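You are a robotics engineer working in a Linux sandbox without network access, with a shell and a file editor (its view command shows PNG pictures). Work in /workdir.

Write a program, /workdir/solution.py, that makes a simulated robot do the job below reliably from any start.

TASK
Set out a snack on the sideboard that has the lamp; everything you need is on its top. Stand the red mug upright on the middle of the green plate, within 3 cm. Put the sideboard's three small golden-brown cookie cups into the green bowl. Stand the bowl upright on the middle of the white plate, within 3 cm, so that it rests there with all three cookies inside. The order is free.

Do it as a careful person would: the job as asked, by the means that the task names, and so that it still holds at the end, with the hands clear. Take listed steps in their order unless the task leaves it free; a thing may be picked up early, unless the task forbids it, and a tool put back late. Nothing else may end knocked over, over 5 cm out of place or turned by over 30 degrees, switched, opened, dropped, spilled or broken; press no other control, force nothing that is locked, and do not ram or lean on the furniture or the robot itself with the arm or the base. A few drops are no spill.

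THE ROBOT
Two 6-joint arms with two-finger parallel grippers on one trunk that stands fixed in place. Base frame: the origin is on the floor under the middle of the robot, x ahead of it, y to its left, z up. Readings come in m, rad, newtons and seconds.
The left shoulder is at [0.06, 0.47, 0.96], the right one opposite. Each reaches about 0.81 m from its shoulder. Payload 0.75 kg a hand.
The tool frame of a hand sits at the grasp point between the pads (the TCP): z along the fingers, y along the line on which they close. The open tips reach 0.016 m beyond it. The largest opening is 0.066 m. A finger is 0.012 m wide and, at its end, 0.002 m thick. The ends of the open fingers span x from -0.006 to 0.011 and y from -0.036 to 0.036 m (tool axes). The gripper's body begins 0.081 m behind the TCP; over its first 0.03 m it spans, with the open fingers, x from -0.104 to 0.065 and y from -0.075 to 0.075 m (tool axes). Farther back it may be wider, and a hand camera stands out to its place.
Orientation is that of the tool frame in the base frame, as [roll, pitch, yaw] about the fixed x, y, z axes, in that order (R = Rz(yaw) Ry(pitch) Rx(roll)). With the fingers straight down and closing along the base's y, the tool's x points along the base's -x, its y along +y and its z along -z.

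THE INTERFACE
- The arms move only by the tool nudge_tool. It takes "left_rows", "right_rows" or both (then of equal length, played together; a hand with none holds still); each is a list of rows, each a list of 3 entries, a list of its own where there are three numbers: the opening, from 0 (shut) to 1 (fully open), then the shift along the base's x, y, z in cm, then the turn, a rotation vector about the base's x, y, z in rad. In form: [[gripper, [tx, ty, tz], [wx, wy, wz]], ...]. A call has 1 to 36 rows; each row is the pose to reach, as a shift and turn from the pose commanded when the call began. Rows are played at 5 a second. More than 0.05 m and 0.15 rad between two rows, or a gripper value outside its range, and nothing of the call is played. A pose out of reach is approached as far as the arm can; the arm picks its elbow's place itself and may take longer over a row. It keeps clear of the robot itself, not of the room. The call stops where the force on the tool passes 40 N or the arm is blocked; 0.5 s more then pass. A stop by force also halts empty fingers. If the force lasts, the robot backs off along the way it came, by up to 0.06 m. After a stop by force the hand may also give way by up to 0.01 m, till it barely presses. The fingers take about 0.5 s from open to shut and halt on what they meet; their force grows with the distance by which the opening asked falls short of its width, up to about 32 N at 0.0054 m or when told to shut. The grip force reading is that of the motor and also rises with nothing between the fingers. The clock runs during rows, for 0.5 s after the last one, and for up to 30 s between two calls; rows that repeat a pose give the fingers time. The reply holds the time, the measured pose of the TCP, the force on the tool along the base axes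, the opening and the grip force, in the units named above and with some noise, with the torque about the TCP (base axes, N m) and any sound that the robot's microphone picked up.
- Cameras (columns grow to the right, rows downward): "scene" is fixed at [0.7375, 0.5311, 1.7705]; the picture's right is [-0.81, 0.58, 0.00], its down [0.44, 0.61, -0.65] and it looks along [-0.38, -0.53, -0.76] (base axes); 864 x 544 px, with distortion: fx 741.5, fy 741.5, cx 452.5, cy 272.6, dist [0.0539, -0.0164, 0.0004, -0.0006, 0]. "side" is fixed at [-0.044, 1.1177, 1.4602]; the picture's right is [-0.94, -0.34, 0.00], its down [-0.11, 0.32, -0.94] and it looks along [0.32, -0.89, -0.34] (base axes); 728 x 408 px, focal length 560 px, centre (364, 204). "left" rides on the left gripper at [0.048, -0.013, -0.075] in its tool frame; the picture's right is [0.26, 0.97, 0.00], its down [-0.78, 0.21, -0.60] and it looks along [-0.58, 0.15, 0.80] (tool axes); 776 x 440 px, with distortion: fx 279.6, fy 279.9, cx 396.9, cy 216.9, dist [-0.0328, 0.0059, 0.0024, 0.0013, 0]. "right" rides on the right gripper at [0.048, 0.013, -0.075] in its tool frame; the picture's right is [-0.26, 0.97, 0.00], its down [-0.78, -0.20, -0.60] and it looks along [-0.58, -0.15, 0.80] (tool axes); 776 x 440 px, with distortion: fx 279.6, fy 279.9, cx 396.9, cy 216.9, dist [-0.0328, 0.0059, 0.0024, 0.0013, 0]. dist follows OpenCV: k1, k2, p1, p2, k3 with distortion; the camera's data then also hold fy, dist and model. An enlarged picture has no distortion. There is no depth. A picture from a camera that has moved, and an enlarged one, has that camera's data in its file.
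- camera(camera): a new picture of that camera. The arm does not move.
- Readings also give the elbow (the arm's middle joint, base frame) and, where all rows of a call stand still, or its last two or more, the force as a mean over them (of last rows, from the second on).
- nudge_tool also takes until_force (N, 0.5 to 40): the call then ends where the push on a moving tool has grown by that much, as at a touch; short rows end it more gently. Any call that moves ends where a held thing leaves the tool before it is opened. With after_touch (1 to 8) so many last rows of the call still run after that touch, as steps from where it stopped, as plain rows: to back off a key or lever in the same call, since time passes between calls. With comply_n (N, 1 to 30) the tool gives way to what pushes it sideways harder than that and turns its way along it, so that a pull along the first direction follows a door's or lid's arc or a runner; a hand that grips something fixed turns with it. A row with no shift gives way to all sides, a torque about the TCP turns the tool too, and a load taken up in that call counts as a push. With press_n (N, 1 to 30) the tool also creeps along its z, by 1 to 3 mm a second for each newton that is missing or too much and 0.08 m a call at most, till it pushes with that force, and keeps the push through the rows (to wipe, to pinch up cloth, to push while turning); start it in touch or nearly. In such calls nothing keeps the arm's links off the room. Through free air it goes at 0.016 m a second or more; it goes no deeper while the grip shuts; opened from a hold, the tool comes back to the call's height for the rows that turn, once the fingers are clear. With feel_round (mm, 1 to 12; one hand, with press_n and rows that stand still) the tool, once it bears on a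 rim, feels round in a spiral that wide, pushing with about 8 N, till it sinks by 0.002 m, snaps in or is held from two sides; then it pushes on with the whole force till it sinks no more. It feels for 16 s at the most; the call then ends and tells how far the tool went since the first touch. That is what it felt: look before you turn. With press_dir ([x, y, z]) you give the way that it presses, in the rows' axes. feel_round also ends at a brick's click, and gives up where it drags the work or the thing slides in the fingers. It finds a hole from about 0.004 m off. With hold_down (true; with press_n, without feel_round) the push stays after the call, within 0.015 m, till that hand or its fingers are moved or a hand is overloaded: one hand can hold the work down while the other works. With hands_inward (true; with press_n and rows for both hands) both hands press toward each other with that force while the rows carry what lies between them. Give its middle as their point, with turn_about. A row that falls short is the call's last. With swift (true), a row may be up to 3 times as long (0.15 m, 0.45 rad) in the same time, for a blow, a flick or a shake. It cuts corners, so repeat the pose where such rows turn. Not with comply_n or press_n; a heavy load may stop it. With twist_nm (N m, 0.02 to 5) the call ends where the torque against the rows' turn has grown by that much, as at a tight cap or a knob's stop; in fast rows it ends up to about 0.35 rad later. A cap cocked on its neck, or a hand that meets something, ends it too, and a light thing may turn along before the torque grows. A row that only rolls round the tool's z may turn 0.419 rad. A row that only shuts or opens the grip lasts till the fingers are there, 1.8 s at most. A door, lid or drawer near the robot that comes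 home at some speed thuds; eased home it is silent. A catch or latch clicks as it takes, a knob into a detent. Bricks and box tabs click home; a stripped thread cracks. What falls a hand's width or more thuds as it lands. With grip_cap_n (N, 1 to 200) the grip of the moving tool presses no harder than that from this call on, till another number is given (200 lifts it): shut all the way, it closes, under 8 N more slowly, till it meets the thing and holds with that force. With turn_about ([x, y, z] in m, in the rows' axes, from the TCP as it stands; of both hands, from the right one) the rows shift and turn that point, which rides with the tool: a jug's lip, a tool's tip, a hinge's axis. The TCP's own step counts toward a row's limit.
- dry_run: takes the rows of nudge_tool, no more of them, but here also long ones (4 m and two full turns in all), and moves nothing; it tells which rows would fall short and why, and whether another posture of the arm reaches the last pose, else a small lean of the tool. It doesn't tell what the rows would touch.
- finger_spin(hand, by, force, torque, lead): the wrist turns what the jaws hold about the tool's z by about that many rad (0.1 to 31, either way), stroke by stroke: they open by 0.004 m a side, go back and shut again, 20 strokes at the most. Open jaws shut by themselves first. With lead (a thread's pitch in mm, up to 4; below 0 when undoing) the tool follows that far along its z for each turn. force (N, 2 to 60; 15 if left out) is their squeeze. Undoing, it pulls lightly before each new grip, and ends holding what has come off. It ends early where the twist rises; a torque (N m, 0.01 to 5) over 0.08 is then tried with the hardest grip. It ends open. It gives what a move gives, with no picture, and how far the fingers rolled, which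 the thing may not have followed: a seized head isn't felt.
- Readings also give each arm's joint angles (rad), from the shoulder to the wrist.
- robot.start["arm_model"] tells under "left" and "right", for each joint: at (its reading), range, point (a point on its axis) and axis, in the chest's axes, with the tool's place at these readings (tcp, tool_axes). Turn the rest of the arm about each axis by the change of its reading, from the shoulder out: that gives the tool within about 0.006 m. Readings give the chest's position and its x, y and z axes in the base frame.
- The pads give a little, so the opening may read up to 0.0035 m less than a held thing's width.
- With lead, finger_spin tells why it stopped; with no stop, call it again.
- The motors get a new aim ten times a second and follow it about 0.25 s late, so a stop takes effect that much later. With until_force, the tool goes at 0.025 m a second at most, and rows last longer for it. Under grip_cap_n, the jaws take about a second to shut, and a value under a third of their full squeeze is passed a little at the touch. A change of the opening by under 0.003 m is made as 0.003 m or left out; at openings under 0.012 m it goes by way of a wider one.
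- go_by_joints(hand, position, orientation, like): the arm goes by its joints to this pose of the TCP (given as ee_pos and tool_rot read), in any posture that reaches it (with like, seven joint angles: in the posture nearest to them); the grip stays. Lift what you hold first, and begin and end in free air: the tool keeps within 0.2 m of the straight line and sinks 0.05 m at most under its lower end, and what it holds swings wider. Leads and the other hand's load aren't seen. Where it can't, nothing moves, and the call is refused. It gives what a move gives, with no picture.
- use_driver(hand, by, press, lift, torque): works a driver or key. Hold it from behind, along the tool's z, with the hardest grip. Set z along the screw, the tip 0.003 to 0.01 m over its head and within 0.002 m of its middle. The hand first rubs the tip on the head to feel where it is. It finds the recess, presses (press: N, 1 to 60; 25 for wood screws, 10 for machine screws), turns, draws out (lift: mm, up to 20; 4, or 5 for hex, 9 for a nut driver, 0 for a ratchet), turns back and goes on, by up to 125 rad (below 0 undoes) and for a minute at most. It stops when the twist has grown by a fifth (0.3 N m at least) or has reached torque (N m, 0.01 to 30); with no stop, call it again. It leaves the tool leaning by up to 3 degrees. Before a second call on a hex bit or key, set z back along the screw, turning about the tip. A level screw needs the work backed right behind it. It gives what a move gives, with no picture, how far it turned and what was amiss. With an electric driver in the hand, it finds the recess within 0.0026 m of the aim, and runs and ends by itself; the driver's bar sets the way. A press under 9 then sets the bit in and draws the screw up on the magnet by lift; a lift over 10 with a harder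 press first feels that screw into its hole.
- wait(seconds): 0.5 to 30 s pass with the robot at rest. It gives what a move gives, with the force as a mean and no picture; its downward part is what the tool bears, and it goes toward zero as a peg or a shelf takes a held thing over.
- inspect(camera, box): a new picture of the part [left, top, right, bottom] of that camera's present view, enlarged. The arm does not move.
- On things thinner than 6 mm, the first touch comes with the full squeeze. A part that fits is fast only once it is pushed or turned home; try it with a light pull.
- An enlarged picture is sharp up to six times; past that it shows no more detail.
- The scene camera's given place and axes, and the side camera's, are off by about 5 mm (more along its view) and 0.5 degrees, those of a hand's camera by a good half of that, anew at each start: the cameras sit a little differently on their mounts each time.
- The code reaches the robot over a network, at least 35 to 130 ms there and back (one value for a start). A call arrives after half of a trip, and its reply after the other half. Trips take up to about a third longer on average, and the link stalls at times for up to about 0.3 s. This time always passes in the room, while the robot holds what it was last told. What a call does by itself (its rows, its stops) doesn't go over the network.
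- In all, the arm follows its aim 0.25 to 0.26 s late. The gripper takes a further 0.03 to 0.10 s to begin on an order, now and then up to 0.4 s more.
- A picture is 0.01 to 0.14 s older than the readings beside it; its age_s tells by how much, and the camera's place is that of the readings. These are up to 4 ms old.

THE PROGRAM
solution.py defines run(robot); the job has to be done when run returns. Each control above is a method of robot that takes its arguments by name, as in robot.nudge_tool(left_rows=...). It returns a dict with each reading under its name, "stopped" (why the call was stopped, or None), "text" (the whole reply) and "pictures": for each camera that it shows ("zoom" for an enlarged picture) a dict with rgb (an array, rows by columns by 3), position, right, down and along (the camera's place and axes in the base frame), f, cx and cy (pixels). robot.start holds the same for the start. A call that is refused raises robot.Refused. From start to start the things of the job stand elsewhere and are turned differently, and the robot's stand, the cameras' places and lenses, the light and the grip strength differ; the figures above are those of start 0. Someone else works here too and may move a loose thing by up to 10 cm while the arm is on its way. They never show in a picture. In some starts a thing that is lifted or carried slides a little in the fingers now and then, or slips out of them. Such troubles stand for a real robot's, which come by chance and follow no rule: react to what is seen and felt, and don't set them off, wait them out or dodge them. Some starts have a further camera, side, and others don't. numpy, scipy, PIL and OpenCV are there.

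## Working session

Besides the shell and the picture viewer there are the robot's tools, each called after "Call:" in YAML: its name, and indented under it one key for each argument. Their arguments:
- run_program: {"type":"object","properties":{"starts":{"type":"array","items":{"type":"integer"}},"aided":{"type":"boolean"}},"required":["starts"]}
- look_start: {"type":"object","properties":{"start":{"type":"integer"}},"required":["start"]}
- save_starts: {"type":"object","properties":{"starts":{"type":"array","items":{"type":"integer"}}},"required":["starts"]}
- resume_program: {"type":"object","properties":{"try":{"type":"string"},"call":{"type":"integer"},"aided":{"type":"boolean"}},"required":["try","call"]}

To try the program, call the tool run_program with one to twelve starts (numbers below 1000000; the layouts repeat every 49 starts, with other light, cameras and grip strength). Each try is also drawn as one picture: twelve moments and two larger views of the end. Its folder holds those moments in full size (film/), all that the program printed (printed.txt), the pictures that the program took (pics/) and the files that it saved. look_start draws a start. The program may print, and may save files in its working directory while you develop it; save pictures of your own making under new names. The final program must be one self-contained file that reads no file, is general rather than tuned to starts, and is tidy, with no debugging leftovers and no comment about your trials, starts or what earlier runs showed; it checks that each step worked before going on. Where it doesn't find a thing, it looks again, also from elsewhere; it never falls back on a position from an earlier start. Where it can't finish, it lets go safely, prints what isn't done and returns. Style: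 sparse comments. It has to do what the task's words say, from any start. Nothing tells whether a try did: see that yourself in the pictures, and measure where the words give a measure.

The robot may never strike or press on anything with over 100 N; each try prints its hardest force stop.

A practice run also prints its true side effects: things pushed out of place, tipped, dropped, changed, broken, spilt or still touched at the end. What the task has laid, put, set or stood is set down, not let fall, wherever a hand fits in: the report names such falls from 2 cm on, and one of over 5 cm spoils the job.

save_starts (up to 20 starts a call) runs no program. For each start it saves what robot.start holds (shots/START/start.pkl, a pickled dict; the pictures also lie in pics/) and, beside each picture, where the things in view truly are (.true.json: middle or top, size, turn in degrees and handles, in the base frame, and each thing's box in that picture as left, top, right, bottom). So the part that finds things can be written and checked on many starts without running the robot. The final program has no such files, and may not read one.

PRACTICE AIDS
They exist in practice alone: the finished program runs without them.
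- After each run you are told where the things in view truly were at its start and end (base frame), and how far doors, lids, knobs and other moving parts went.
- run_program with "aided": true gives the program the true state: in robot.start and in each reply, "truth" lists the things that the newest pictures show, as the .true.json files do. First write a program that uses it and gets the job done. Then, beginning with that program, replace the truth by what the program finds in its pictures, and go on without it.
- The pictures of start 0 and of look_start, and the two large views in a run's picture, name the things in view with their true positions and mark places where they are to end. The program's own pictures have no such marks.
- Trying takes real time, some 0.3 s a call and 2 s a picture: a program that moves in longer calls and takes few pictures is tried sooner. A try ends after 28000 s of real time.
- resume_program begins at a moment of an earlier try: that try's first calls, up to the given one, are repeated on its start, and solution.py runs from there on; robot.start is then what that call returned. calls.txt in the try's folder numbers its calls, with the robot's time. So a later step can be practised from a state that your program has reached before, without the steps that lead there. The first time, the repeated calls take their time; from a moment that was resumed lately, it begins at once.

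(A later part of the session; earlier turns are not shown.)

```bash
cd /workdir; ls; ls runs; cat build.sh; wc -l src/*.py dev/wrap.py; cat src/a_head.py src/b_see.py
```

```text
build.sh
dev
pics
runs
shots
solution.py
src
start0
003_start0
004_start0
005_start0
006_start3
006_start5
006_start9
007_start1
008_start2
008_start3
008_start4
#!/bin/sh
cd /workdir; cat src/*.py > solution.py
[ "$1" = dev ] && cat dev/wrap.py >> solution.py
python3 -c "import ast;ast.parse(open('/workdir/solution.py').read())" && wc -l solution.py
   85 src/a_head.py
  324 src/b_see.py
  190 src/c_move.py
  321 src/d_job.py
   69 dev/wrap.py
  989 total
"""Sets out the snack: cookie cups into the bowl, the bowl onto the white plate, the mug onto the green one."""
import itertools

import cv2
import numpy as np
from scipy.optimize import least_squares
from scipy.spatial.transform import Rotation

UP = np.array([0.0, 0.0, 1.0])
TOP = 0.9  # height of the sideboard
AREA = np.array([[0.24, -0.42], [0.80, 0.58]])  # the part of the top that is searched
PLATE_FLOOR = 0.006
PLATES = {"bowl": "white", "mug": "green"}
NAMES = {"green": "green plate", "white": "white plate", "bowl": "bowl", "mug": "mug", "cookie": "cookie"}
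HANDLE = np.array([[0.052, 0.014], [0.062, 0.015], [0.070, 0.022], [0.073, 0.033], [0.072, 0.044],
                   [0.068, 0.055], [0.061, 0.065], [0.052, 0.073]])  # from the mug's axis, below its rim

# kind: radius of the edge that is seen, its height, the picture feature that falls across it, outer radius
RIMS = {
    "green": (0.0985, 0.019, "green", 0.100),
    "white": (0.0985, 0.020, "pale", 0.100),
    "bowl": (0.0725, 0.068, "pale", 0.075),
    "mug": (0.039, 0.094, "red", 0.039),
    "cookie": (0.0245, 0.024, "light", 0.024),
}
EDGE_STEP = {"green": 0.25, "pale": 0.55, "light": 0.45, "finger": 0.5, "red": 0.35}

# A finger in tool axes, y counted outward from its pad: the outline near its tip, and its two bulky parts.
FINGER_OUTLINE = np.array([[0.0204, 0.0193, -0.0355], [0.0099, -0.0007, 0.0143],
                           [0.0001, -0.0008, 0.0139], [-0.0218, 0.0049, -0.05]])
FINGER_PARTS = (
    np.vstack([FINGER_OUTLINE, [[0.021, 0.0, -0.04], [-0.026, 0.006, -0.066], [0.0, 0.028, -0.066]]]),
    np.array([[x, y, z] for x, z in ((0.021, -0.037), (0.03, -0.048), (0.031, -0.058), (0.02, -0.07), (0.0, -0.066))
              for y in (0.002, 0.025)]),
)

UPPER_ARM, FOREARM, HAND = 0.3059, 0.300, 0.1997
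STRETCH = 0.57  # farthest that the wrist is taken from the shoulder
WIDEST = 0.066
PAD = np.array([0.003, 0.0, 0.0])  # middle of the pads, tool axes
GIVE = np.array([0.006, 0.0069, 0.0055])  # rad that waist, shoulder and elbow trail for each N m
SAG = np.array([0.0, -0.013, 0.0])
DRAG = np.array([[-0.65, 0.65], [-2.1, 3.7], [-1.5, 1.8]])  # N m read while a joint slides forward, backward
CLEAR_HEIGHT = TOP + 0.14


class Trouble(Exception):
    """A step did not work out."""


def unit(v):
    return v / np.maximum(np.linalg.norm(v, axis=-1, keepdims=True), 1e-9)


def heading(angle):
    angle = np.asarray(angle, float)
    return np.stack([np.cos(angle), np.sin(angle), 0 * angle], -1)


def bearing(v):
    return np.arctan2(v[1], v[0])


def wrap(angle):
    return (angle + np.pi) % (2 * np.pi) - np.pi


def turn(rotvec):
    return Rotation.from_rotvec(rotvec).as_matrix()


def apart(a, b):
    return np.linalg.norm((np.asarray(a) - np.asarray(b))[..., :2], axis=-1)


def at_height(p, z):
    return np.array([p[0], p[1], z])


def spokes(n):
    return heading(np.arange(n) * 2 * np.pi / n)


def on_finger(points, side, gap):
    return (points + [0, gap / 2, 0]) * [1, side, 1]


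# ---------------------------------------------------------------- seeing

class View:
    """One picture with its camera; what the robot's own body hides reads as NaN."""

    def __init__(self, picture, shift=0.0):
        self.origin = np.asarray(picture["position"], float) + shift
        self.axes = np.array([picture["right"], picture["down"], picture["along"]], float)
        self.focal = np.array([picture["f"], picture.get("fy", picture["f"])])
        self.centre = np.array([picture["cx"], picture["cy"]])
        self.dist = picture.get("dist")
        self.rgb = cv2.GaussianBlur(np.asarray(picture["rgb"], np.float32), (0, 0), 0.7)
        self.hidden = np.zeros(self.rgb.shape[:2], np.uint8)
        self.maps = {}

    def project(self, points):
        q = (points - self.origin) @ self.axes.T
        xy = q[..., :2] / np.maximum(q[..., 2:], 1e-3)
        if self.dist is not None:
            k1, k2, p1, p2, k3 = self.dist
            x, y = np.clip(xy[..., 0], -2, 2), np.clip(xy[..., 1], -2, 2)
            r2 = np.minimum(x * x + y * y, 4.0)
            xy = xy * (1 + r2 * (k1 + r2 * (k2 + r2 * k3)))[..., None] + np.stack(
                [2 * p1 * x * y + p2 * (r2 + 2 * x * x), p1 * (r2 + 2 * y * y) + 2 * p2 * x * y], -1)
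        return np.clip(xy * self.focal + self.centre, -9000, 9000)

    def pixels(self, length, point):
        return length * self.focal[0] / max((point - self.origin) @ self.axes[2], 0.03)

    def hide_hull(self, points):
        hull = cv2.convexHull(self.project(points).astype(np.int32))
        cv2.fillConvexPoly(self.hidden, hull, 1)
        cv2.polylines(self.hidden, [hull], True, 1, 7)
        self.maps.clear()

    def hide_balls(self, centres, radius):
        for centre in centres:
            if (centre - self.origin) @ self.axes[2] > 0.1:
                u, v = self.project(centre).astype(int)
                cv2.circle(self.hidden, (int(u), int(v)), int(self.pixels(radius, centre)), 1, -1)
        self.maps.clear()

    def feature(self, name):
        if name not in self.maps:
            r, g, b = cv2.split(self.rgb)
            grey = (g + 6) / (r + 12)
            if name == "pale":
                value = np.log(b + 25)
            elif name == "light":
                value = np.log(g + 25)
            elif name == "green":
                value = (g - r) / (g + r + 12)
            elif name == "red":
                value = np.log((r + 8) / (g + 8))
            elif name == "gold":
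                value = np.clip((g - b) / (g + 25) / 0.3, 0, 1) * ramp(grey, 0.4, 0.5) * ramp(grey, 1.15, 1.0)
            elif name == "glow":
                value = np.log(np.maximum(r - 1.2 * g, 0) + 25)
            else:
                value = ramp(grey, 0.4, 0.58) * ramp(grey, 1.2, 1.05) * ramp(g, 140, 100)
            self.maps[name] = np.where(self.hidden, np.nan, value).astype(np.float32)
        return self.maps[name]

    def read_pixels(self, name, uv):
        flat = uv.reshape(-1, 2).astype(np.float32)
        padded = np.concatenate([flat, np.zeros((-len(flat) % 1024, 2), np.float32)]).reshape(-1, 1024, 2)
        values = cv2.remap(self.feature(name), padded, None, cv2.INTER_LINEAR, borderValue=np.nan)
        return values.ravel()[:len(flat)].reshape(uv.shape[:-1])

    def read(self, name, points):
        return self.read_pixels(name, self.project(points))

    def contrast(self, name, inner, outer, least_seen=0.5):
        """Share of the point pairs (last axis) across which the feature falls."""
        fall = np.clip((self.read(name, inner) - self.read(name, outer)) / EDGE_STEP[name], -0.5, 1)
        return mean_seen(fall, least_seen)


def ramp(value, zero, one):
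    return np.clip((value - zero) / (one - zero), 0, 1)


def mean_seen(values, least_seen=0.01):
    seen = np.isfinite(values).sum(-1)
    return np.nansum(values, -1) / np.maximum(seen, least_seen * values.shape[-1])


def grid(low, high, step, z):
    x, y = np.meshgrid(np.arange(low[0], high[0], step), np.arange(low[1], high[1], step), indexing="ij")
    return np.stack([x, y, np.full_like(x, z)], -1)


def peaks(score, cells, least, most=8, spacing=0.025):
    smooth = cv2.GaussianBlur(score.astype(np.float32), (0, 0), 0.8)
    for _ in range(most):
        i = np.unravel_index(np.argmax(smooth), smooth.shape)
        if score[i] < least or smooth[i] < 0:
            return
        yield float(score[i]), cells[i]
        smooth[apart(cells, cells[i]) < spacing] = -1


def fit_edges(view, name, model, start, spread, reach, slack=2.0):
    """Fits model(x) -> (edge points, tangents, points inside) to edges; gives x and the share of edge confirmed."""
    x = np.array(start, float)
    for width in np.maximum([reach, reach / 2, reach / 4, 0], 1.5 * slack):
        points, tangents, inside = model(x)
        uv = view.project(points)
        normal = unit(view.project(points + 0.001 * tangents) - uv)[:, ::-1] * [1, -1]
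        normal *= np.sign(np.sum(normal * (uv - view.project(inside)), 1))[:, None]
        steps = np.arange(-width - 2, width + 2.01, 0.5)
        profile = view.read_pixels(name, uv[:, None] + steps[:, None] * normal[:, None])
        fall = (profile[:, :-8] - profile[:, 8:]) / EDGE_STEP[name]
        offsets = steps[4:-4]
        seen = np.isfinite(fall[:, len(offsets) // 2])
        fall = np.nan_to_num(fall)
        best = np.argmax(fall * (1 - 0.4 * (offsets / width) ** 2), 1)
        good = fall[np.arange(len(best)), best] > 0.4
        if good.sum() < 8:
            return x, 0.0
        edge = (uv + offsets[best][:, None] * normal)[good]

        def misfit(y):
            return np.sum((view.project(model(y)[0][good]) - edge) * normal[good], 1)

        def residuals(y):
            error = misfit(y)
            soft = max(slack / 2, width / 4)
            return np.r_[0.4 * np.sign(error) * np.sqrt(np.log1p((error / soft) ** 2)), (y - start) / spread]

        x = least_squares(residuals, x, x_scale=spread, max_nfev=25).x
    return x, float(np.sum(np.abs(misfit(x)) < slack) / max(seen.sum(), 0.35 * len(seen)))


class Thing:
    """A round thing by its rim: middle, axis and how surely it was seen."""

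    def __init__(self, kind, rim, axis=UP, trust=1.0):
        self.kind, self.rim, self.axis, self.trust = kind, np.array(rim, float), np.array(axis, float), trust
        self.radius = RIMS[kind][3]
        self.scene = None  # its rim as the scene camera alone placed it

    @property
    def middle(self):
        return (self.rim + self.foot) / 2

    @property
    def top(self):
        return max(self.rim[2], self.foot[2]) + self.radius * np.sin(self.tilt) + 0.018 * (self.kind == "cookie")

    @property
    def foot(self):
        return self.rim - RIMS[self.kind][1] * self.axis

    @property
    def tilt(self):
        return np.arccos(np.clip(self.axis[2], -1, 1))

    def hull(self):
        ring = outline("bowl", np.zeros(3), self.axis, np.ones(3))[0][::4] * self.radius / RIMS["bowl"][0]
        if self.kind == "cookie":
            return np.vstack([self.foot + 0.8 * ring, self.rim + ring, self.rim + ring + 0.014 * UP])
        if self.kind == "bowl":
            return np.vstack([self.rim + ring, self.middle + 0.87 * ring, self.foot + 0.5 * ring])
        return np.vstack([self.rim + ring, self.foot + ring])


def outline(kind, rim, axis, eye):
    """Edge points, tangents and inner points of a thing: its rim, or the mug's red wall as seen from eye."""
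    radius, height = RIMS[kind][:2]
    ahead = unit(np.cross(axis, np.cross(eye - rim, axis)))
    aside = np.cross(axis, ahead)
    if kind == "cookie":
        ahead = np.cross(aside, unit(eye - rim))
    if kind != "mug":
        ring = spokes(48 if kind == "cookie" else 96)[:, :2]
        return rim + radius * ring @ [ahead, aside], ring @ [aside, -ahead], rim
    limb = np.arccos(min(radius / ((eye - rim) @ ahead + 1e-9), 0.9))
    arc, flank = np.linspace(-0.85, 0.85, 16) * limb, np.full(12, limb)
    ring = heading(np.r_[arc, 0.9 * arc, flank, -flank])[:, :2]
    depth = np.r_[np.zeros(16), np.full(16, height - 0.003), np.tile(np.linspace(0.006, height - 0.012, 12), 2)]
    tangents = np.vstack([ring[:32] @ [aside, -ahead], np.tile(axis, (24, 1))])
    points = rim + radius * ring @ [ahead, aside] - depth[:, None] * axis
    return points, tangents, points + 0.005 * np.vstack(
        [np.tile(-axis, (16, 1)), np.tile(axis, (16, 1)), -ring[32:] @ [ahead, aside]])


def fit_rim(view, guess, reach=0.008, lift=0.0005, tilt=0.003):
    """Refines a thing on its outline; lift and tilt tell how far its height and axis may be off."""
    start = np.r_[guess.rim, 0, 0]
    hinges = np.linalg.svd(guess.axis[None])[2][1:]

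    def axis(x):
        return unit(guess.axis + x[3:] @ hinges)

    x, trust = fit_edges(view, RIMS[guess.kind][2], lambda x: outline(guess.kind, x[:3], axis(x), view.origin), start,
                         np.array([0.05, 0.05, lift, tilt, tilt]), np.clip(view.pixels(reach, guess.rim), 4, 40),
                         max(2.0, view.pixels(0.003 if guess.kind == "cookie" else 0.001, guess.rim)))
    return Thing(guess.kind, x[:3], axis(x), trust)


def facing(view, middles, count):
    """Unit rings that face the camera."""
    ray = unit(view.origin - middles)[..., None, :]
    aside = unit(np.cross(UP, ray))
    ring = spokes(count)
    return ring[:, :1] * aside + ring[:, 1:2] * np.cross(ray, aside)


def looks_like(view, thing):
    """Whether the colours of a thing are those of its kind."""
    if thing.kind == "mug":
        return True
    if thing.kind == "cookie":
        face = thing.rim + np.concatenate([size * facing(view, thing.rim, 24) for size in (0.006, 0.012, 0.018)])
        return mean_seen(view.read("gold", face)) > 0.15 and np.nanstd(view.read("light", face)) > 0.1
    edge = outline(thing.kind, thing.rim, thing.axis, view.origin)[0] - thing.rim
    inside = thing.rim + 0.88 * edge
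    tint = mean_seen(view.read("green", inside))
    if thing.kind == "green":
        return tint > -0.02 and np.nanmedian(np.abs(np.diff(view.read("light", inside[::4]))).tolist() + [0]) < 0.15
    if thing.kind == "bowl":
        lip = view.read("green", thing.rim + np.linspace(1, 1.1, 6)[:, None, None] * edge).max(0)
        if mean_seen(ramp(lip - tint, 0.03, 0.08)) < 0.2:
            return False
    return -0.3 < tint < 0.08


def mug_score(view, rims, axis=UP):
    """How well a red wall of the mug's size shows under each of these rims."""
    radius, height = RIMS["mug"][:2]
    ahead = unit(np.cross(axis, np.cross(view.origin - rims, axis)))[..., None, :]
    aside, rims = np.cross(axis, ahead), rims[..., None, :]
    angles = np.linspace(-1.1, 1.1, 7)[:, None]
    arc = rims + radius * (np.cos(angles) * ahead + np.sin(angles) * aside)
    spine = rims - np.linspace(0.012, height - 0.015, 4)[:, None] * axis
    top = view.contrast("red", arc - 0.008 * axis, arc + 0.008 * axis)
    foot = view.contrast("red", arc - (height - 0.014) * axis, arc - (height + 0.007) * axis)
    left, right = (view.contrast("red", spine + 0.034 * way, spine + 0.046 * way) for way in (aside, -aside))
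    wall = np.concatenate([arc - share * height * axis for share in (0.25, 0.5, 0.75)], -2)
    edges = 0.35 * top + 0.15 * (foot + left + right) + 0.2 * np.minimum(left, right)
    return edges * mean_seen(ramp(view.read("red", wall), 0.7, 1.2), 0.5)


def find_rims(view, kind, box=AREA, floor=TOP, least=0.3):
    """Upright things of one kind within a box, the clearest first."""
    radius, height, name, _ = RIMS[kind]
    cells = grid(box[0], box[1], 0.005 if kind == "mug" else 0.004, floor + height)
    middles = cells[..., None, :]
    if kind == "mug":
        score = mug_score(view, cells)
    elif kind == "cookie":
        out, ring, crown = facing(view, cells, 20), spokes(20), middles + 0.009 * UP
        ball = view.contrast(name, middles + 0.018 * out, middles + 0.031 * out)
        crust = view.contrast(name, crown + 0.019 * ring, crown + 0.027 * ring)
        hollow = view.contrast(name, crown + 0.018 * ring, crown + 0.006 * ring)
        score = np.maximum(0.75 * ball, np.minimum(0.6 * crust + 0.4 * hollow, 2 * np.minimum(crust, hollow)))
    else:
        out = spokes(32)
        beyond = [view.read(name, middles + (radius + more) * out) for more in (0.004, 0.002, 0.0)[:3 if kind == "bowl" else 1]]
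        fall = view.read(name, middles + (radius - 0.004) * out) - np.min(beyond, 0)
        score = mean_seen(np.clip(fall / EDGE_STEP[name], -0.5, 1), 0.5)
    return [Thing(kind, cell, UP, value) for value, cell in peaks(score, cells, least)]


def best_fit(view, thing, within, height_slack):
    """The thing as this view shows it near its place, or None."""
    floor = thing.foot[2]
    box = np.array([thing.rim[:2] - within, thing.rim[:2] + within])
    tilt = 0.003 if thing.kind == "cookie" else 0.04
    fits = [fit_rim(view, guess, lift=height_slack, tilt=tilt)
            for guess in [thing] + find_rims(view, thing.kind, box, floor)[:3]]
    fits = [fit for fit in fits if fit.trust > (0.75 if thing.kind == "cookie" else 0.55) and looks_like(view, fit)
            and apart(fit.rim, thing.rim) < 1.3 * within and abs(fit.rim[2] - thing.rim[2]) < 3 * height_slack]
    return max(fits, key=lambda fit: fit.trust - 3 * apart(fit.rim, thing.rim), default=None)


def find_handle(view, mug):
    """The way that an upright mug's handle points, or None."""
    view.hide_hull(np.vstack([mug.rim + 0.04 * spokes(16), mug.foot + 0.04 * spokes(16)]))
    ways = spokes(48)
    bow = mug.rim + HANDLE[:, :1] * ways[:, None] - HANDLE[:, 1:] * UP
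    across = 0.011 * unit(np.cross(np.gradient(bow, axis=1), bow - view.origin))
    ridge = view.read("glow", bow) - np.fmax(view.read("glow", bow + across), view.read("glow", bow - across))
    score = mean_seen(np.clip(ridge / 0.3, -0.5, 1), 0.6)
    score = (np.roll(score, 1) + 2 * score + np.roll(score, -1)) / 4
    view.score = score
    return ways[np.argmax(score)] if score.max() > 0.35 else None


def contents(view, bowl):
    """The spots in the bowl, from its middle, that show the cookies' rough surface."""
    spots = grid([-0.07, -0.07], [0.07, 0.07], 0.001, -0.026)
    points = bowl.rim + spots
    entry = points + (view.origin - points) * 0.026 / (view.origin[2] - points[..., 2:])
    pale = np.where(apart(entry, bowl.rim) < 0.068, view.read("pale", points), np.nan)
    rough = np.abs(np.nan_to_num(pale - cv2.GaussianBlur(pale, (7, 7), 2)))
    rough = (cv2.GaussianBlur(rough, (0, 0), 2.5) > 0.025).astype(np.uint8)
    rough = cv2.erode(cv2.morphologyEx(rough, cv2.MORPH_CLOSE, np.ones((9, 9))), np.ones((7, 7)))
    return spots[::4, ::4][rough[::4, ::4] > 0]


def mount_error(view, position, frame, gap):
    """Where a hand's camera truly sits against its reading (tool axes), from the fingers' outlines."""
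    points, tangents, inside = [], [], []
    for side in (-1, 1):
        corners = on_finger(FINGER_OUTLINE, side, gap)
        for a, b, shares in ((1, 0, np.linspace(0.06, 0.8, 14)), (1, 2, np.linspace(0.25, 0.75, 5)),
                             (2, 3, np.linspace(0.06, 0.9, 14))):
            points.append(corners[a] + shares[:, None] * (corners[b] - corners[a]))
            tangents.append(np.tile(unit(corners[b] - corners[a]), (len(shares), 1)))
            inside.append(np.tile(corners.mean(0), (len(shares), 1)))
    points, tangents, inside = (np.concatenate(part) @ frame.T for part in (points, tangents, inside))
    points, inside = points + position, inside + position
    across = unit(np.cross(tangents, points - view.origin))
    across *= np.sign(np.sum(across * (inside - points), 1))[:, None]
    span = np.arange(-0.014, 0.0141, 0.0014)
    shifts = np.stack(np.meshgrid(span, span, span), -1).reshape(-1, 1, 3) @ frame.T
    score = view.contrast("finger", points - shifts + 0.0012 * across, points - shifts - 0.0012 * across)
    shift, trust = fit_edges(view, "finger", lambda x: (points - x, tangents, inside - x),
                             shifts[np.argmax(score), 0], np.full(3, 0.01), 5)
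    return frame.T @ shift, trust
```

```bash
cd /workdir; cat src/c_move.py
```

```text
# ---------------------------------------------------------------- moving

def hand_frame(yaw, tilt, roll=0.0):
    """Tool axes with the fingers leaning by tilt from straight down toward yaw."""
    return Rotation.from_euler("ZYZ", [yaw, -tilt, roll]).as_matrix() @ np.diag([-1.0, 1.0, -1.0])


def rotation_vector(matrix):
    return Rotation.from_matrix(matrix).as_rotvec()


def hand_points(gap):
    """Outermost points of the fingers and the gripper's body, tool axes."""
    finger = np.array([[x, y, z] for xs, y, z in (((0.0, 0.01), 0.002, 0.015), ((-0.008, 0.015), 0.011, -0.008),
                                                  ((-0.017, 0.02), 0.023, -0.036), ((-0.025, 0.03), 0.028, -0.058))
                       for x in xs])
    body = [[x, y, -0.081] for x, half in ((-0.104, 0.03), (-0.03, 0.075), (0.03, 0.075), (0.068, 0.035))
            for y in (-half, 0, half)]
    return np.vstack([on_finger(finger, -1, gap), on_finger(finger, 1, gap), body, [[0.06, 0, -0.065]]])


def clearance(points, things):
    """Least distance from these points to the things, taken as upright cylinders."""
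    gaps = [np.maximum(apart(points, thing.middle) - thing.radius, points[:, 2] - thing.top).min() for thing in things]
    return min(gaps, default=1.0)


class Arm:
    def __init__(self, robot, name):
        self.robot, self.name, self.reply = robot, name, robot.start
        self.shoulder = np.add(robot.start["chest position"], robot.start["arm_model"][name]["point"][1])
        self.opening = 1.0
        self.drag = DRAG.copy()
        self.load = 0.0
        self.mount, self.mount_trust = np.zeros(3), 0.0

    def reading(self, key):
        return np.asarray(self.reply[f"{self.name}_{key}"], float)

    @property
    def position(self):
        return self.reading("ee_pos")

    @property
    def frame(self):
        return Rotation.from_euler("xyz", self.reading("tool_rot")).as_matrix()

    @property
    def gap(self):
        return float(self.reading("finger_gap"))

    def toward(self, point):
        return bearing(point - self.shoulder)

    def stretch(self, position, frame):
        return np.linalg.norm(position - HAND * frame[:, 2] - self.shoulder)

    def eased(self, position, frame):
        """The frame, leaning outward as far as it takes to bring the position within easy reach."""
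        for lean in np.arange(0, 0.9, 0.01):
            leaning = turn(lean * heading(self.toward(position) - np.pi / 2)) @ frame
            if self.stretch(position, leaning) <= STRETCH or leaning[2, 2] > -0.5:
                break
        return leaning

    def least_tilt(self, position):
        return np.arccos(np.clip(-self.eased(position, hand_frame(self.toward(position), 0))[2, 2], -1, 1))

    def posture(self, position, frame):
        """Angles, axes and pivots of waist, shoulder and elbow."""
        reach = position - HAND * frame[:, 2] - self.shoulder
        span = min(np.linalg.norm(reach), UPPER_ARM + FOREARM - 0.001)
        yaw = bearing(reach)
        rise = np.arctan2(reach[2], np.hypot(*reach[:2]))
        rise += np.arccos((UPPER_ARM ** 2 + span ** 2 - FOREARM ** 2) / (2 * UPPER_ARM * span))
        bend = np.arccos((span ** 2 - UPPER_ARM ** 2 - FOREARM ** 2) / (2 * UPPER_ARM * FOREARM))
        elbow = self.shoulder + UPPER_ARM * (np.cos(rise) * heading(yaw) + np.sin(rise) * UP)
        hinge = heading(yaw + np.pi / 2)
        return np.array([yaw, -rise, bend]), np.array([UP, hinge, hinge]), np.array([self.shoulder] * 2 + [elbow])

    def torques(self):
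        _, axes, pivots = self.posture(self.position, self.frame)
        wrist = self.position - HAND * self.frame[:, 2]
        return np.cross(axes, wrist - pivots) @ self.reading("contact_force") + axes @ self.reading("torque")

    def play(self, shifts, twists=None, **options):
        twists = np.zeros((len(shifts), 3)) if twists is None else twists
        rows = [[float(self.opening), (100 * shift).tolist(), twist.tolist()] for shift, twist in zip(shifts, twists)]
        self.reply = self.robot.nudge_tool(**{f"{self.name}_rows": rows}, **options)
        return not self.reply["stopped"]

    def between(self, position, frame, shares):
        """Poses along the straight way there; the hand turns relative to the waist."""
        first, last = self.position, np.asarray(position)
        local = turn(-self.toward(first) * UP) @ self.frame
        swing = rotation_vector(turn(-self.toward(last) * UP) @ frame @ local.T)
        places = [first + share * (last - first) for share in shares]
        return [(place, turn(self.toward(place) * UP) @ turn(share * swing) @ local)
                for place, share in zip(places, shares)]

    def follow(self, poses):
        """Plays the poses, each led by what the joints' friction will hold back."""
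        torque = self.torques()
        angles = self.posture(self.position, self.frame)[0]
        aims, frames = [], []
        for place, frame in [(self.position, self.frame)] + poses:
            reached, axes, pivots = self.posture(place, frame)
            levers = np.cross(axes, place - pivots)
            low, high = self.drag.T - self.load * levers[:, 2]
            pulled = torque - np.clip(8 * (reached - angles) / GIVE, -3, 3)
            torque, angles = np.clip(pulled, np.minimum(low, torque), np.maximum(high, torque)), reached
            lead = SAG - GIVE * torque
            aims.append(place + lead @ levers)
            frames.append(turn(lead @ axes) @ frame)
        return self.play(np.array(aims[1:]) - aims[0], rotation_vector(np.array(frames[1:]) @ frames[0].T))

    def move(self, position, frame=None, speed=0.09):
        frame = self.eased(position, self.frame if frame is None else frame)
        stops = 0
        while True:
            swing = np.linalg.norm(rotation_vector(frame @ self.frame.T))
            count = max(3, int(np.ceil(max(np.linalg.norm(position - self.position) / (speed / 5), swing / 0.07))))
            steps = np.linspace(0, 1, min(count, 36) + 1)[1:]
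            shares = (steps - 0.4 * np.sin(2 * np.pi * steps) / (2 * np.pi)) * len(steps) / count
            arrived = self.follow(self.between(position, frame, shares))
            self.check_hold()
            stops += not arrived
            if stops > 1:
                raise Trouble(f"the {self.name} arm was stopped: {self.reply['stopped']}")
            if arrived and count <= 36:
                return

    def settle(self, position, frame=None, speed=0.06, within=0.003):
        frame = self.frame if frame is None else frame
        for _ in range(3):
            self.move(position, frame, speed)
            if np.linalg.norm(position - self.position) < within:
                return

    def travel(self, position, frame, height=CLEAR_HEIGHT):
        """Goes there, crossing no lower than height."""
        if self.position[2] < height - 0.012:
            self.move(at_height(self.position, height))
        if position[2] < height - 0.004:
            self.move(at_height(position, height), frame)
        self.move(position, frame)

    def grip(self, opening, cap=None):
        self.opening = opening
        self.play(np.zeros((4 if opening == 0 else 2, 3)), **({} if cap is None else {"grip_cap_n": cap}))

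    def check_hold(self):
        if self.load and self.gap < 0.002:
            self.load = 0.0
            raise Trouble(f"the {self.name} hand lost what it held")

    def lower(self, floor, yielded):
        """Goes down to floor at most, till the arm has yielded so far to a support; tells whether it has."""
        owed = 0.0
        while self.position[2] > floor and owed < yielded:
            before = self.position[2]
            free = self.play(np.array([-0.004 * UP]))
            self.check_hold()
            if not free:
                return True
            owed = max(0.0, owed + 0.0035 - (before - self.position[2]))
        return owed >= yielded

    def hide(self, view, position, frame):
        elbow = self.posture(position, frame)[2][2]
        wrist = position - HAND * frame[:, 2]
        for a, b in ((self.shoulder, elbow), (elbow, wrist), (wrist, position - 0.1 * frame[:, 2])):
            view.hide_balls(np.linspace(a, b, 12), 0.045)
        points = position + hand_points(self.gap) @ frame.T
        view.hide_hull(points[:16])
        view.hide_hull(np.vstack([points[16:], points[16:] - 0.06 * frame[:, 2]]))

    def view(self):
        picture = self.robot.camera(camera=self.name)["pictures"][self.name]
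        if self.mount_trust < 0.85 and not self.load:
            mount, trust = mount_error(View(picture), self.position, self.frame, self.gap)
            if trust > max(self.mount_trust, 0.6):
                self.mount, self.mount_trust = mount, trust
        view = View(picture, self.frame @ self.mount)
        for side in (-1, 1):
            for part in FINGER_PARTS:
                view.hide_hull(self.position + on_finger(part, side, self.gap) @ self.frame.T)
        return view
```

```bash
cd /workdir; cat src/d_job.py
```

```text
# ---------------------------------------------------------------- the job

class Job:
    def __init__(self, robot):
        self.robot = robot
        self.left, self.right = Arm(robot, "left"), Arm(robot, "right")
        self.scene = robot.start["pictures"]["scene"]
        self.things, self.cookies, self.refuted = {}, [], []
        self.filled, self.content = 0, np.zeros((0, 3))
        self.handle = None
        self.bias_samples = []

    @property
    def bias(self):
        """How far the hands' cameras place things from where the scene camera does."""
        return np.median(self.bias_samples, 0) if self.bias_samples else np.zeros(3)

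    def others(self, thing):
        return [other for other in list(self.things.values()) + self.cookies if apart(other.rim, thing.rim) > 0.02]

    def floor_under(self, kind, point):
        plates = [self.things[name] for name in PLATES.values() if name in self.things and kind not in PLATES.values()]
        return TOP + PLATE_FLOOR * any(apart(plate.rim, point) < 0.08 for plate in plates)

    # ------------------------------------------------------------ looking

    def rest(self, arm):
        """Parks an arm where it hides least from the scene camera."""
        def hidden(pose):
            view = View(self.scene)
            arm.hide(view, *pose)
            return round(np.isnan(view.read("pale", grid([0.27, -0.3], [0.7, 0.45], 0.02, TOP + 0.03))).mean(), 2)

        yaws = (-0.65, -1.05, -1.45) if arm is self.left else (0.65, 0.0, -0.6, 1.05, 1.45)
        poses = [(at_height(arm.shoulder + 0.26 * heading(yaw), TOP + 0.19), hand_frame(yaw, 0)) for yaw in yaws]
        position, frame = min(poses, key=hidden)
        if np.linalg.norm(position - arm.position) > 0.03:
            arm.travel(position, frame)

    def scene_view(self, around=None, size=0.0):
        if around is None:
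            picture = self.robot.camera(camera="scene")["pictures"]["scene"]
        else:
            wide = View(self.scene, self.bias)
            half = wide.pixels(size, around) * np.array([1.3, 1.0])
            limit = np.array(wide.hidden.shape[::-1])
            middle = np.clip(wide.project(around), half, limit - half)
            box = np.clip([middle - half, middle + half], 0, limit).astype(int).ravel().tolist()
            picture = self.robot.inspect(camera="scene", box=box)["pictures"]["zoom"]
        view = View(picture, self.bias)
        for arm in (self.left, self.right):
            arm.hide(view, arm.position, arm.frame)
        return view

    def confirm(self, view, guess, within=0.025):
        """A guess, fitted to a view from afar and set on what it must stand on; None if it is not there."""
        height = RIMS[guess.kind][1]
        guess = Thing(guess.kind, at_height(guess.rim, self.floor_under(guess.kind, guess.rim) + height))
        seen = best_fit(view, guess, within, 0.02)
        if seen:
            level = self.floor_under(seen.kind, seen.rim) + height
            seen.rim = seen.rim + (view.origin - seen.rim) * (level - seen.rim[2]) / (view.origin[2] - seen.rim[2])
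        return seen

    def spot_things(self, view, enlarge, before):
        """Adds the plates, the bowl and the mug, as far as they are missing and this view shows them."""
        for kind in ("green", "white", "bowl", "mug"):
            if kind in self.things:
                continue
            guesses = find_rims(view, kind)[:3]
            if kind in before:
                guesses.insert(int(bool(guesses) and guesses[0].trust > 0.7), before[kind])
            for guess in guesses:
                seen = self.confirm(self.scene_view(guess.middle, guess.radius + 0.05) if enlarge else view, guess)
                if seen:
                    seen.scene = seen.rim - self.bias if enlarge else None
                    self.things[kind] = seen
                    break

    def spot_cookies(self, view, least, from_hand):
        for kind in PLATES:
            if kind in self.things:
                view.hide_hull(self.things[kind].hull())
        for cookie in find_rims(view, "cookie", least=least):
            if from_hand:
                cookie = self.confirm(view, cookie, 0.008)
            elif looks_like(view, cookie):
                cookie.scene = cookie.rim - self.bias
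            else:
                continue
            if cookie and self.filled + len(self.cookies) < 3 and all(
                    apart(cookie.rim, known.rim) > 0.035 for known in self.cookies + self.refuted):
                self.cookies.append(cookie)

    def survey(self):
        for arm in (self.left, self.right):
            self.rest(arm)
        before, self.things, self.cookies = self.things, {}, []
        view = self.scene_view()
        self.spot_things(view, True, before)
        self.spot_cookies(view, 0.55, False)
        for arm, x, y in ((self.left, 0.3, 0.2), (self.left, 0.42, 0.12), (self.left, 0.3, 0.33), (self.left, 0.45, 0.3),
                          (self.left, 0.28, 0.05), (self.right, 0.28, -0.22), (self.right, 0.42, -0.15)):
            if len(self.things) == 4 and (self.cookies or self.filled >= 3):
                break
            if arm is self.right:
                self.rest(self.left)
            position = np.array([x, y, TOP + 0.21])
            arm.opening = 1.0
            arm.travel(position, hand_frame(arm.toward(position), 0))
            view = arm.view()
            self.spot_things(view, False, before)
            self.spot_cookies(view, 0.5, True)
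        missing = [NAMES[kind] for kind in NAMES if kind not in self.things and kind != "cookie"]
        if missing:
            self.things = {**before, **self.things}
            raise Trouble("not found: " + ", ".join(missing))

    def look_closely(self, arm, thing, within, view=None):
        view = view or arm.view()
        seen = best_fit(view, Thing(thing.kind, thing.rim), within, 0.004 if thing.kind == "cookie" else 0.008)
        if not seen:
            raise Trouble(f"the {NAMES[thing.kind]} is not where it was")
        if thing.scene is not None and apart(seen.rim, thing.scene) < 0.04:
            self.bias_samples.append(at_height(seen.rim - thing.scene, 0))
        if thing.kind == "mug" and self.handle is None:
            self.handle = find_handle(view, seen)
        if thing.kind != "cookie":
            self.things[thing.kind] = seen
        return seen

    def look_into_bowl(self):
        arm, bowl = self.left, self.things["bowl"]
        yaw = arm.toward(bowl.rim)
        arm.opening = 1.0
        arm.travel(at_height(bowl.rim - 0.07 * heading(yaw), TOP + 0.16), hand_frame(yaw, 0.05))
        view = arm.view()
        self.content = contents(view, self.look_closely(arm, bowl, 0.11, view))

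    def crowding(self, spots, size):
        """Roughly the share of cookie round these spots of the bowl."""
        near = np.exp(-(apart(self.content, np.asarray(spots)[..., None, :]) / size) ** 2)
        return near.sum(-1) * 0.004 ** 2 / (np.pi * size ** 2)

    # ------------------------------------------------------------ handling

    def reach_for(self, arm, thing, plan, opening, near):
        """Brings the open fingers round a thing; plan gives the grasp's offset from its rim, and the tool's axes."""
        arm.opening = opening
        for _ in range(4):
            offset, frame = plan(thing)
            arm.travel(thing.rim + offset - 0.085 * frame[:, 2], frame)
            before, thing = thing, self.look_closely(arm, thing, 0.11)
            if np.linalg.norm(thing.rim + plan(thing)[0] - before.rim - offset) > 0.035:
                continue
            for _ in range(3):
                arm.move(thing.rim + offset - near * frame[:, 2], frame, 0.06)
                thing = self.look_closely(arm, thing, 0.02)
                if np.abs((thing.rim + offset - arm.position) @ frame[:, :2]).max() < 0.005:
                    arm.settle(thing.rim + offset, frame, 0.04, 0.005)
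                    return thing
        raise Trouble(f"the hand could not be lined up with the {NAMES[thing.kind]}")

    def cookie_grasp(self, cookie):
        arm = self.left
        tilt = np.clip(arm.least_tilt(at_height(self.things["bowl"].rim, TOP + 0.08)), 0.1, 0.35)

        def frame(swing):
            return arm.eased(cookie.rim + 0.03 * UP, hand_frame(arm.toward(cookie.rim) + swing, tilt))

        def cost(swing):
            points = cookie.rim + 0.007 * UP + hand_points(WIDEST) @ frame(swing).T
            return 0.003 * abs(swing) - min(clearance(points, self.others(cookie)), 0.015)

        best = frame(min(np.linspace(-1.6, 1.6, 17), key=cost))
        return 0.007 * UP - best @ PAD, best

    def cookie_place(self, yaw, tilt):
        """A free spot in the bowl, from its middle; the height at which a cookie meets the bowl there; tool axes."""
        if len(self.content) < 20:
            return -0.011 * heading(yaw), 0.011, hand_frame(yaw, tilt)

        def cost(choice):
            angle, swing = choice
            spot = 0.035 * heading(yaw + angle)
            fingers = spot - 0.02 * UP + hand_points(0.058)[:16] @ hand_frame(yaw + swing, tilt).T
            scrape = max(np.linalg.norm(fingers[fingers[:, 2] < 0], axis=1).max() - 0.064, 0)
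            tips = self.crowding(fingers[[0, 1, 8, 9]], 0.008).mean()
            return self.crowding(spot, 0.02) + 0.4 * tips + 40 * scrape + 0.25 * abs(abs(angle) - 0.85) + 0.1 * abs(swing)

        angle, swing = min(itertools.product(np.linspace(-3, 3, 31), np.linspace(-1, 1, 9)), key=cost)
        return 0.035 * heading(yaw + angle), 0.024, hand_frame(yaw + swing, tilt)

    def put_cookie(self, cookie):
        arm = self.left
        try:
            cookie = self.reach_for(arm, cookie, self.cookie_grasp, 1.0, 0.035)
        except Trouble:
            self.refuted.append(cookie)
            raise
        self.cookies = [other for other in self.cookies if apart(other.rim, cookie.rim) > 0.03]
        arm.grip(0, cap=4)
        if not 0.03 < arm.gap < 0.058:
            raise Trouble("the fingers shut beside the cookie")
        arm.load = 0.3
        held, hang = (cookie.rim - arm.position) @ arm.frame, arm.position[2] - cookie.foot[2]
        tilt = np.arccos(-arm.frame[2, 2])
        bowl = self.things["bowl"]
        for _ in range(3):
            yaw = arm.toward(bowl.rim)
            arm.travel(at_height(bowl.rim - 0.04 * heading(yaw), TOP + 0.125), hand_frame(yaw, tilt), TOP + 0.125)
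            view = arm.view()
            view.hide_balls([arm.position + arm.frame @ held], 0.029)
            before, bowl = bowl, self.look_closely(arm, bowl, 0.11, view)
            if apart(before.rim, bowl.rim) < 0.03:
                break
        spot, floor, frame = self.cookie_place(yaw, tilt)
        spot, rest = bowl.rim + spot - frame @ held, bowl.foot[2] + floor + hang
        arm.move(at_height(spot, TOP + 0.118), frame)
        arm.move(at_height(spot, rest + 0.032), frame, 0.05)
        arm.move(at_height(spot, rest + 0.016), frame, 0.04)
        arm.lower(rest + 0.002, 0.004)
        arm.load = 0.0
        arm.grip(0.88)
        self.filled += 1
        arm.move(arm.position - 0.05 * arm.frame[:, 2], speed=0.06)
        self.look_into_bowl()

    def bowl_grasp(self, bowl):
        def grasp(swing):
            yaw = self.left.toward(bowl.rim) + swing
            frame = self.left.eased(bowl.rim - 0.068 * heading(yaw), hand_frame(yaw, 0.42, np.pi / 2))
            return -0.068 * heading(yaw) - 0.016 * UP - frame @ PAD, frame

        def cost(swing):
            offset, frame = grasp(swing)
            room = clearance(bowl.rim + offset + hand_points(0.03) @ frame.T, self.others(bowl))
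            return self.crowding(0.72 * offset, 0.012) + 0.25 * abs(swing) - 60 * min(room, 0.015)

        return grasp(min(np.linspace(-1, 1, 11), key=cost))

    def mug_grasp(self, mug):
        arm = self.right
        tilt = max(0.35, arm.least_tilt(at_height(self.things["green"].rim, TOP + 0.115)))
        yaw = arm.toward(mug.rim)
        side = heading(yaw + np.pi / 2)
        if self.handle is not None and self.handle @ side > 0.6:
            side = -side
        frame = hand_frame(yaw, tilt)
        return 0.037 * side - 0.014 * UP - frame @ PAD, frame

    def stand_on_plate(self, arm, kind, plan):
        thing = self.reach_for(arm, self.things[kind], plan, 0.44, 0.042)
        arm.grip(0, cap=200)
        if not 0.003 < arm.gap < 0.02:
            raise Trouble(f"the fingers missed the {kind}'s wall")
        arm.load = 3.0
        offset, grasp = at_height(thing.rim - arm.position, 0), arm.frame
        rest = arm.position[2] + TOP + PLATE_FLOOR - self.floor_under(kind, thing.rim)
        plate = self.things[PLATES[kind]]
        spin = turn((arm.toward(plate.rim) - bearing(grasp[:, 2])) * UP)
        if kind == "mug" and self.handle is not None:
            offset += 0.008 * self.handle
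        for _ in range(3):
            arm.travel(at_height(plate.rim - spin @ offset, rest + 0.033), spin @ grasp, rest + 0.033)
            arm.view()
            view = self.scene_view(plate.rim, 0.2)
            before, plate = plate, self.confirm(view, plate, 0.11) or plate
            if apart(before.rim, plate.rim) < 0.015:
                break
        target = plate.rim - spin @ offset
        arm.move(at_height(target, rest + 0.02), spin @ grasp, 0.04)
        arm.move(at_height(target, rest + 0.008), spin @ grasp, 0.04)
        arm.lower(rest - 0.01, 0.008)
        arm.load = 0.0
        arm.grip(0.42)
        self.things[kind] = Thing(kind, at_height(plate.rim, TOP + PLATE_FLOOR + RIMS[kind][1]))
        arm.move(arm.position - 0.055 * unit(arm.frame[:, 2] - 0.3 * UP), speed=0.05)

    def on_plate(self, kind):
        return apart(self.things[kind].rim, self.things[PLATES[kind]].rim) < 0.02

    def step(self):
        """Does the next thing that is missing; False when nothing is."""
        if self.cookies:
            self.put_cookie(min(self.cookies, key=lambda cookie: apart(cookie.rim, self.things["bowl"].rim)))
            return True
        self.survey()
        if self.cookies:
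            return True
        if not self.on_plate("bowl"):
            self.stand_on_plate(self.left, "bowl", self.bowl_grasp)
        elif not self.on_plate("mug"):
            self.stand_on_plate(self.right, "mug", self.mug_grasp)
        else:
            return False
        return True

    def let_go(self):
        for arm in (self.left, self.right):
            if arm.opening == 0:
                arm.load = 0.0
                arm.grip(0.9)


def run(robot):
    job = Job(robot)
    troubles = 0
    for _ in range(14):
        try:
            if not job.step():
                return
        except Trouble as trouble:
            print("trouble:", trouble)
            job.let_go()
            job.cookies = []
            troubles += 1
            if troubles > 3:
                return
```

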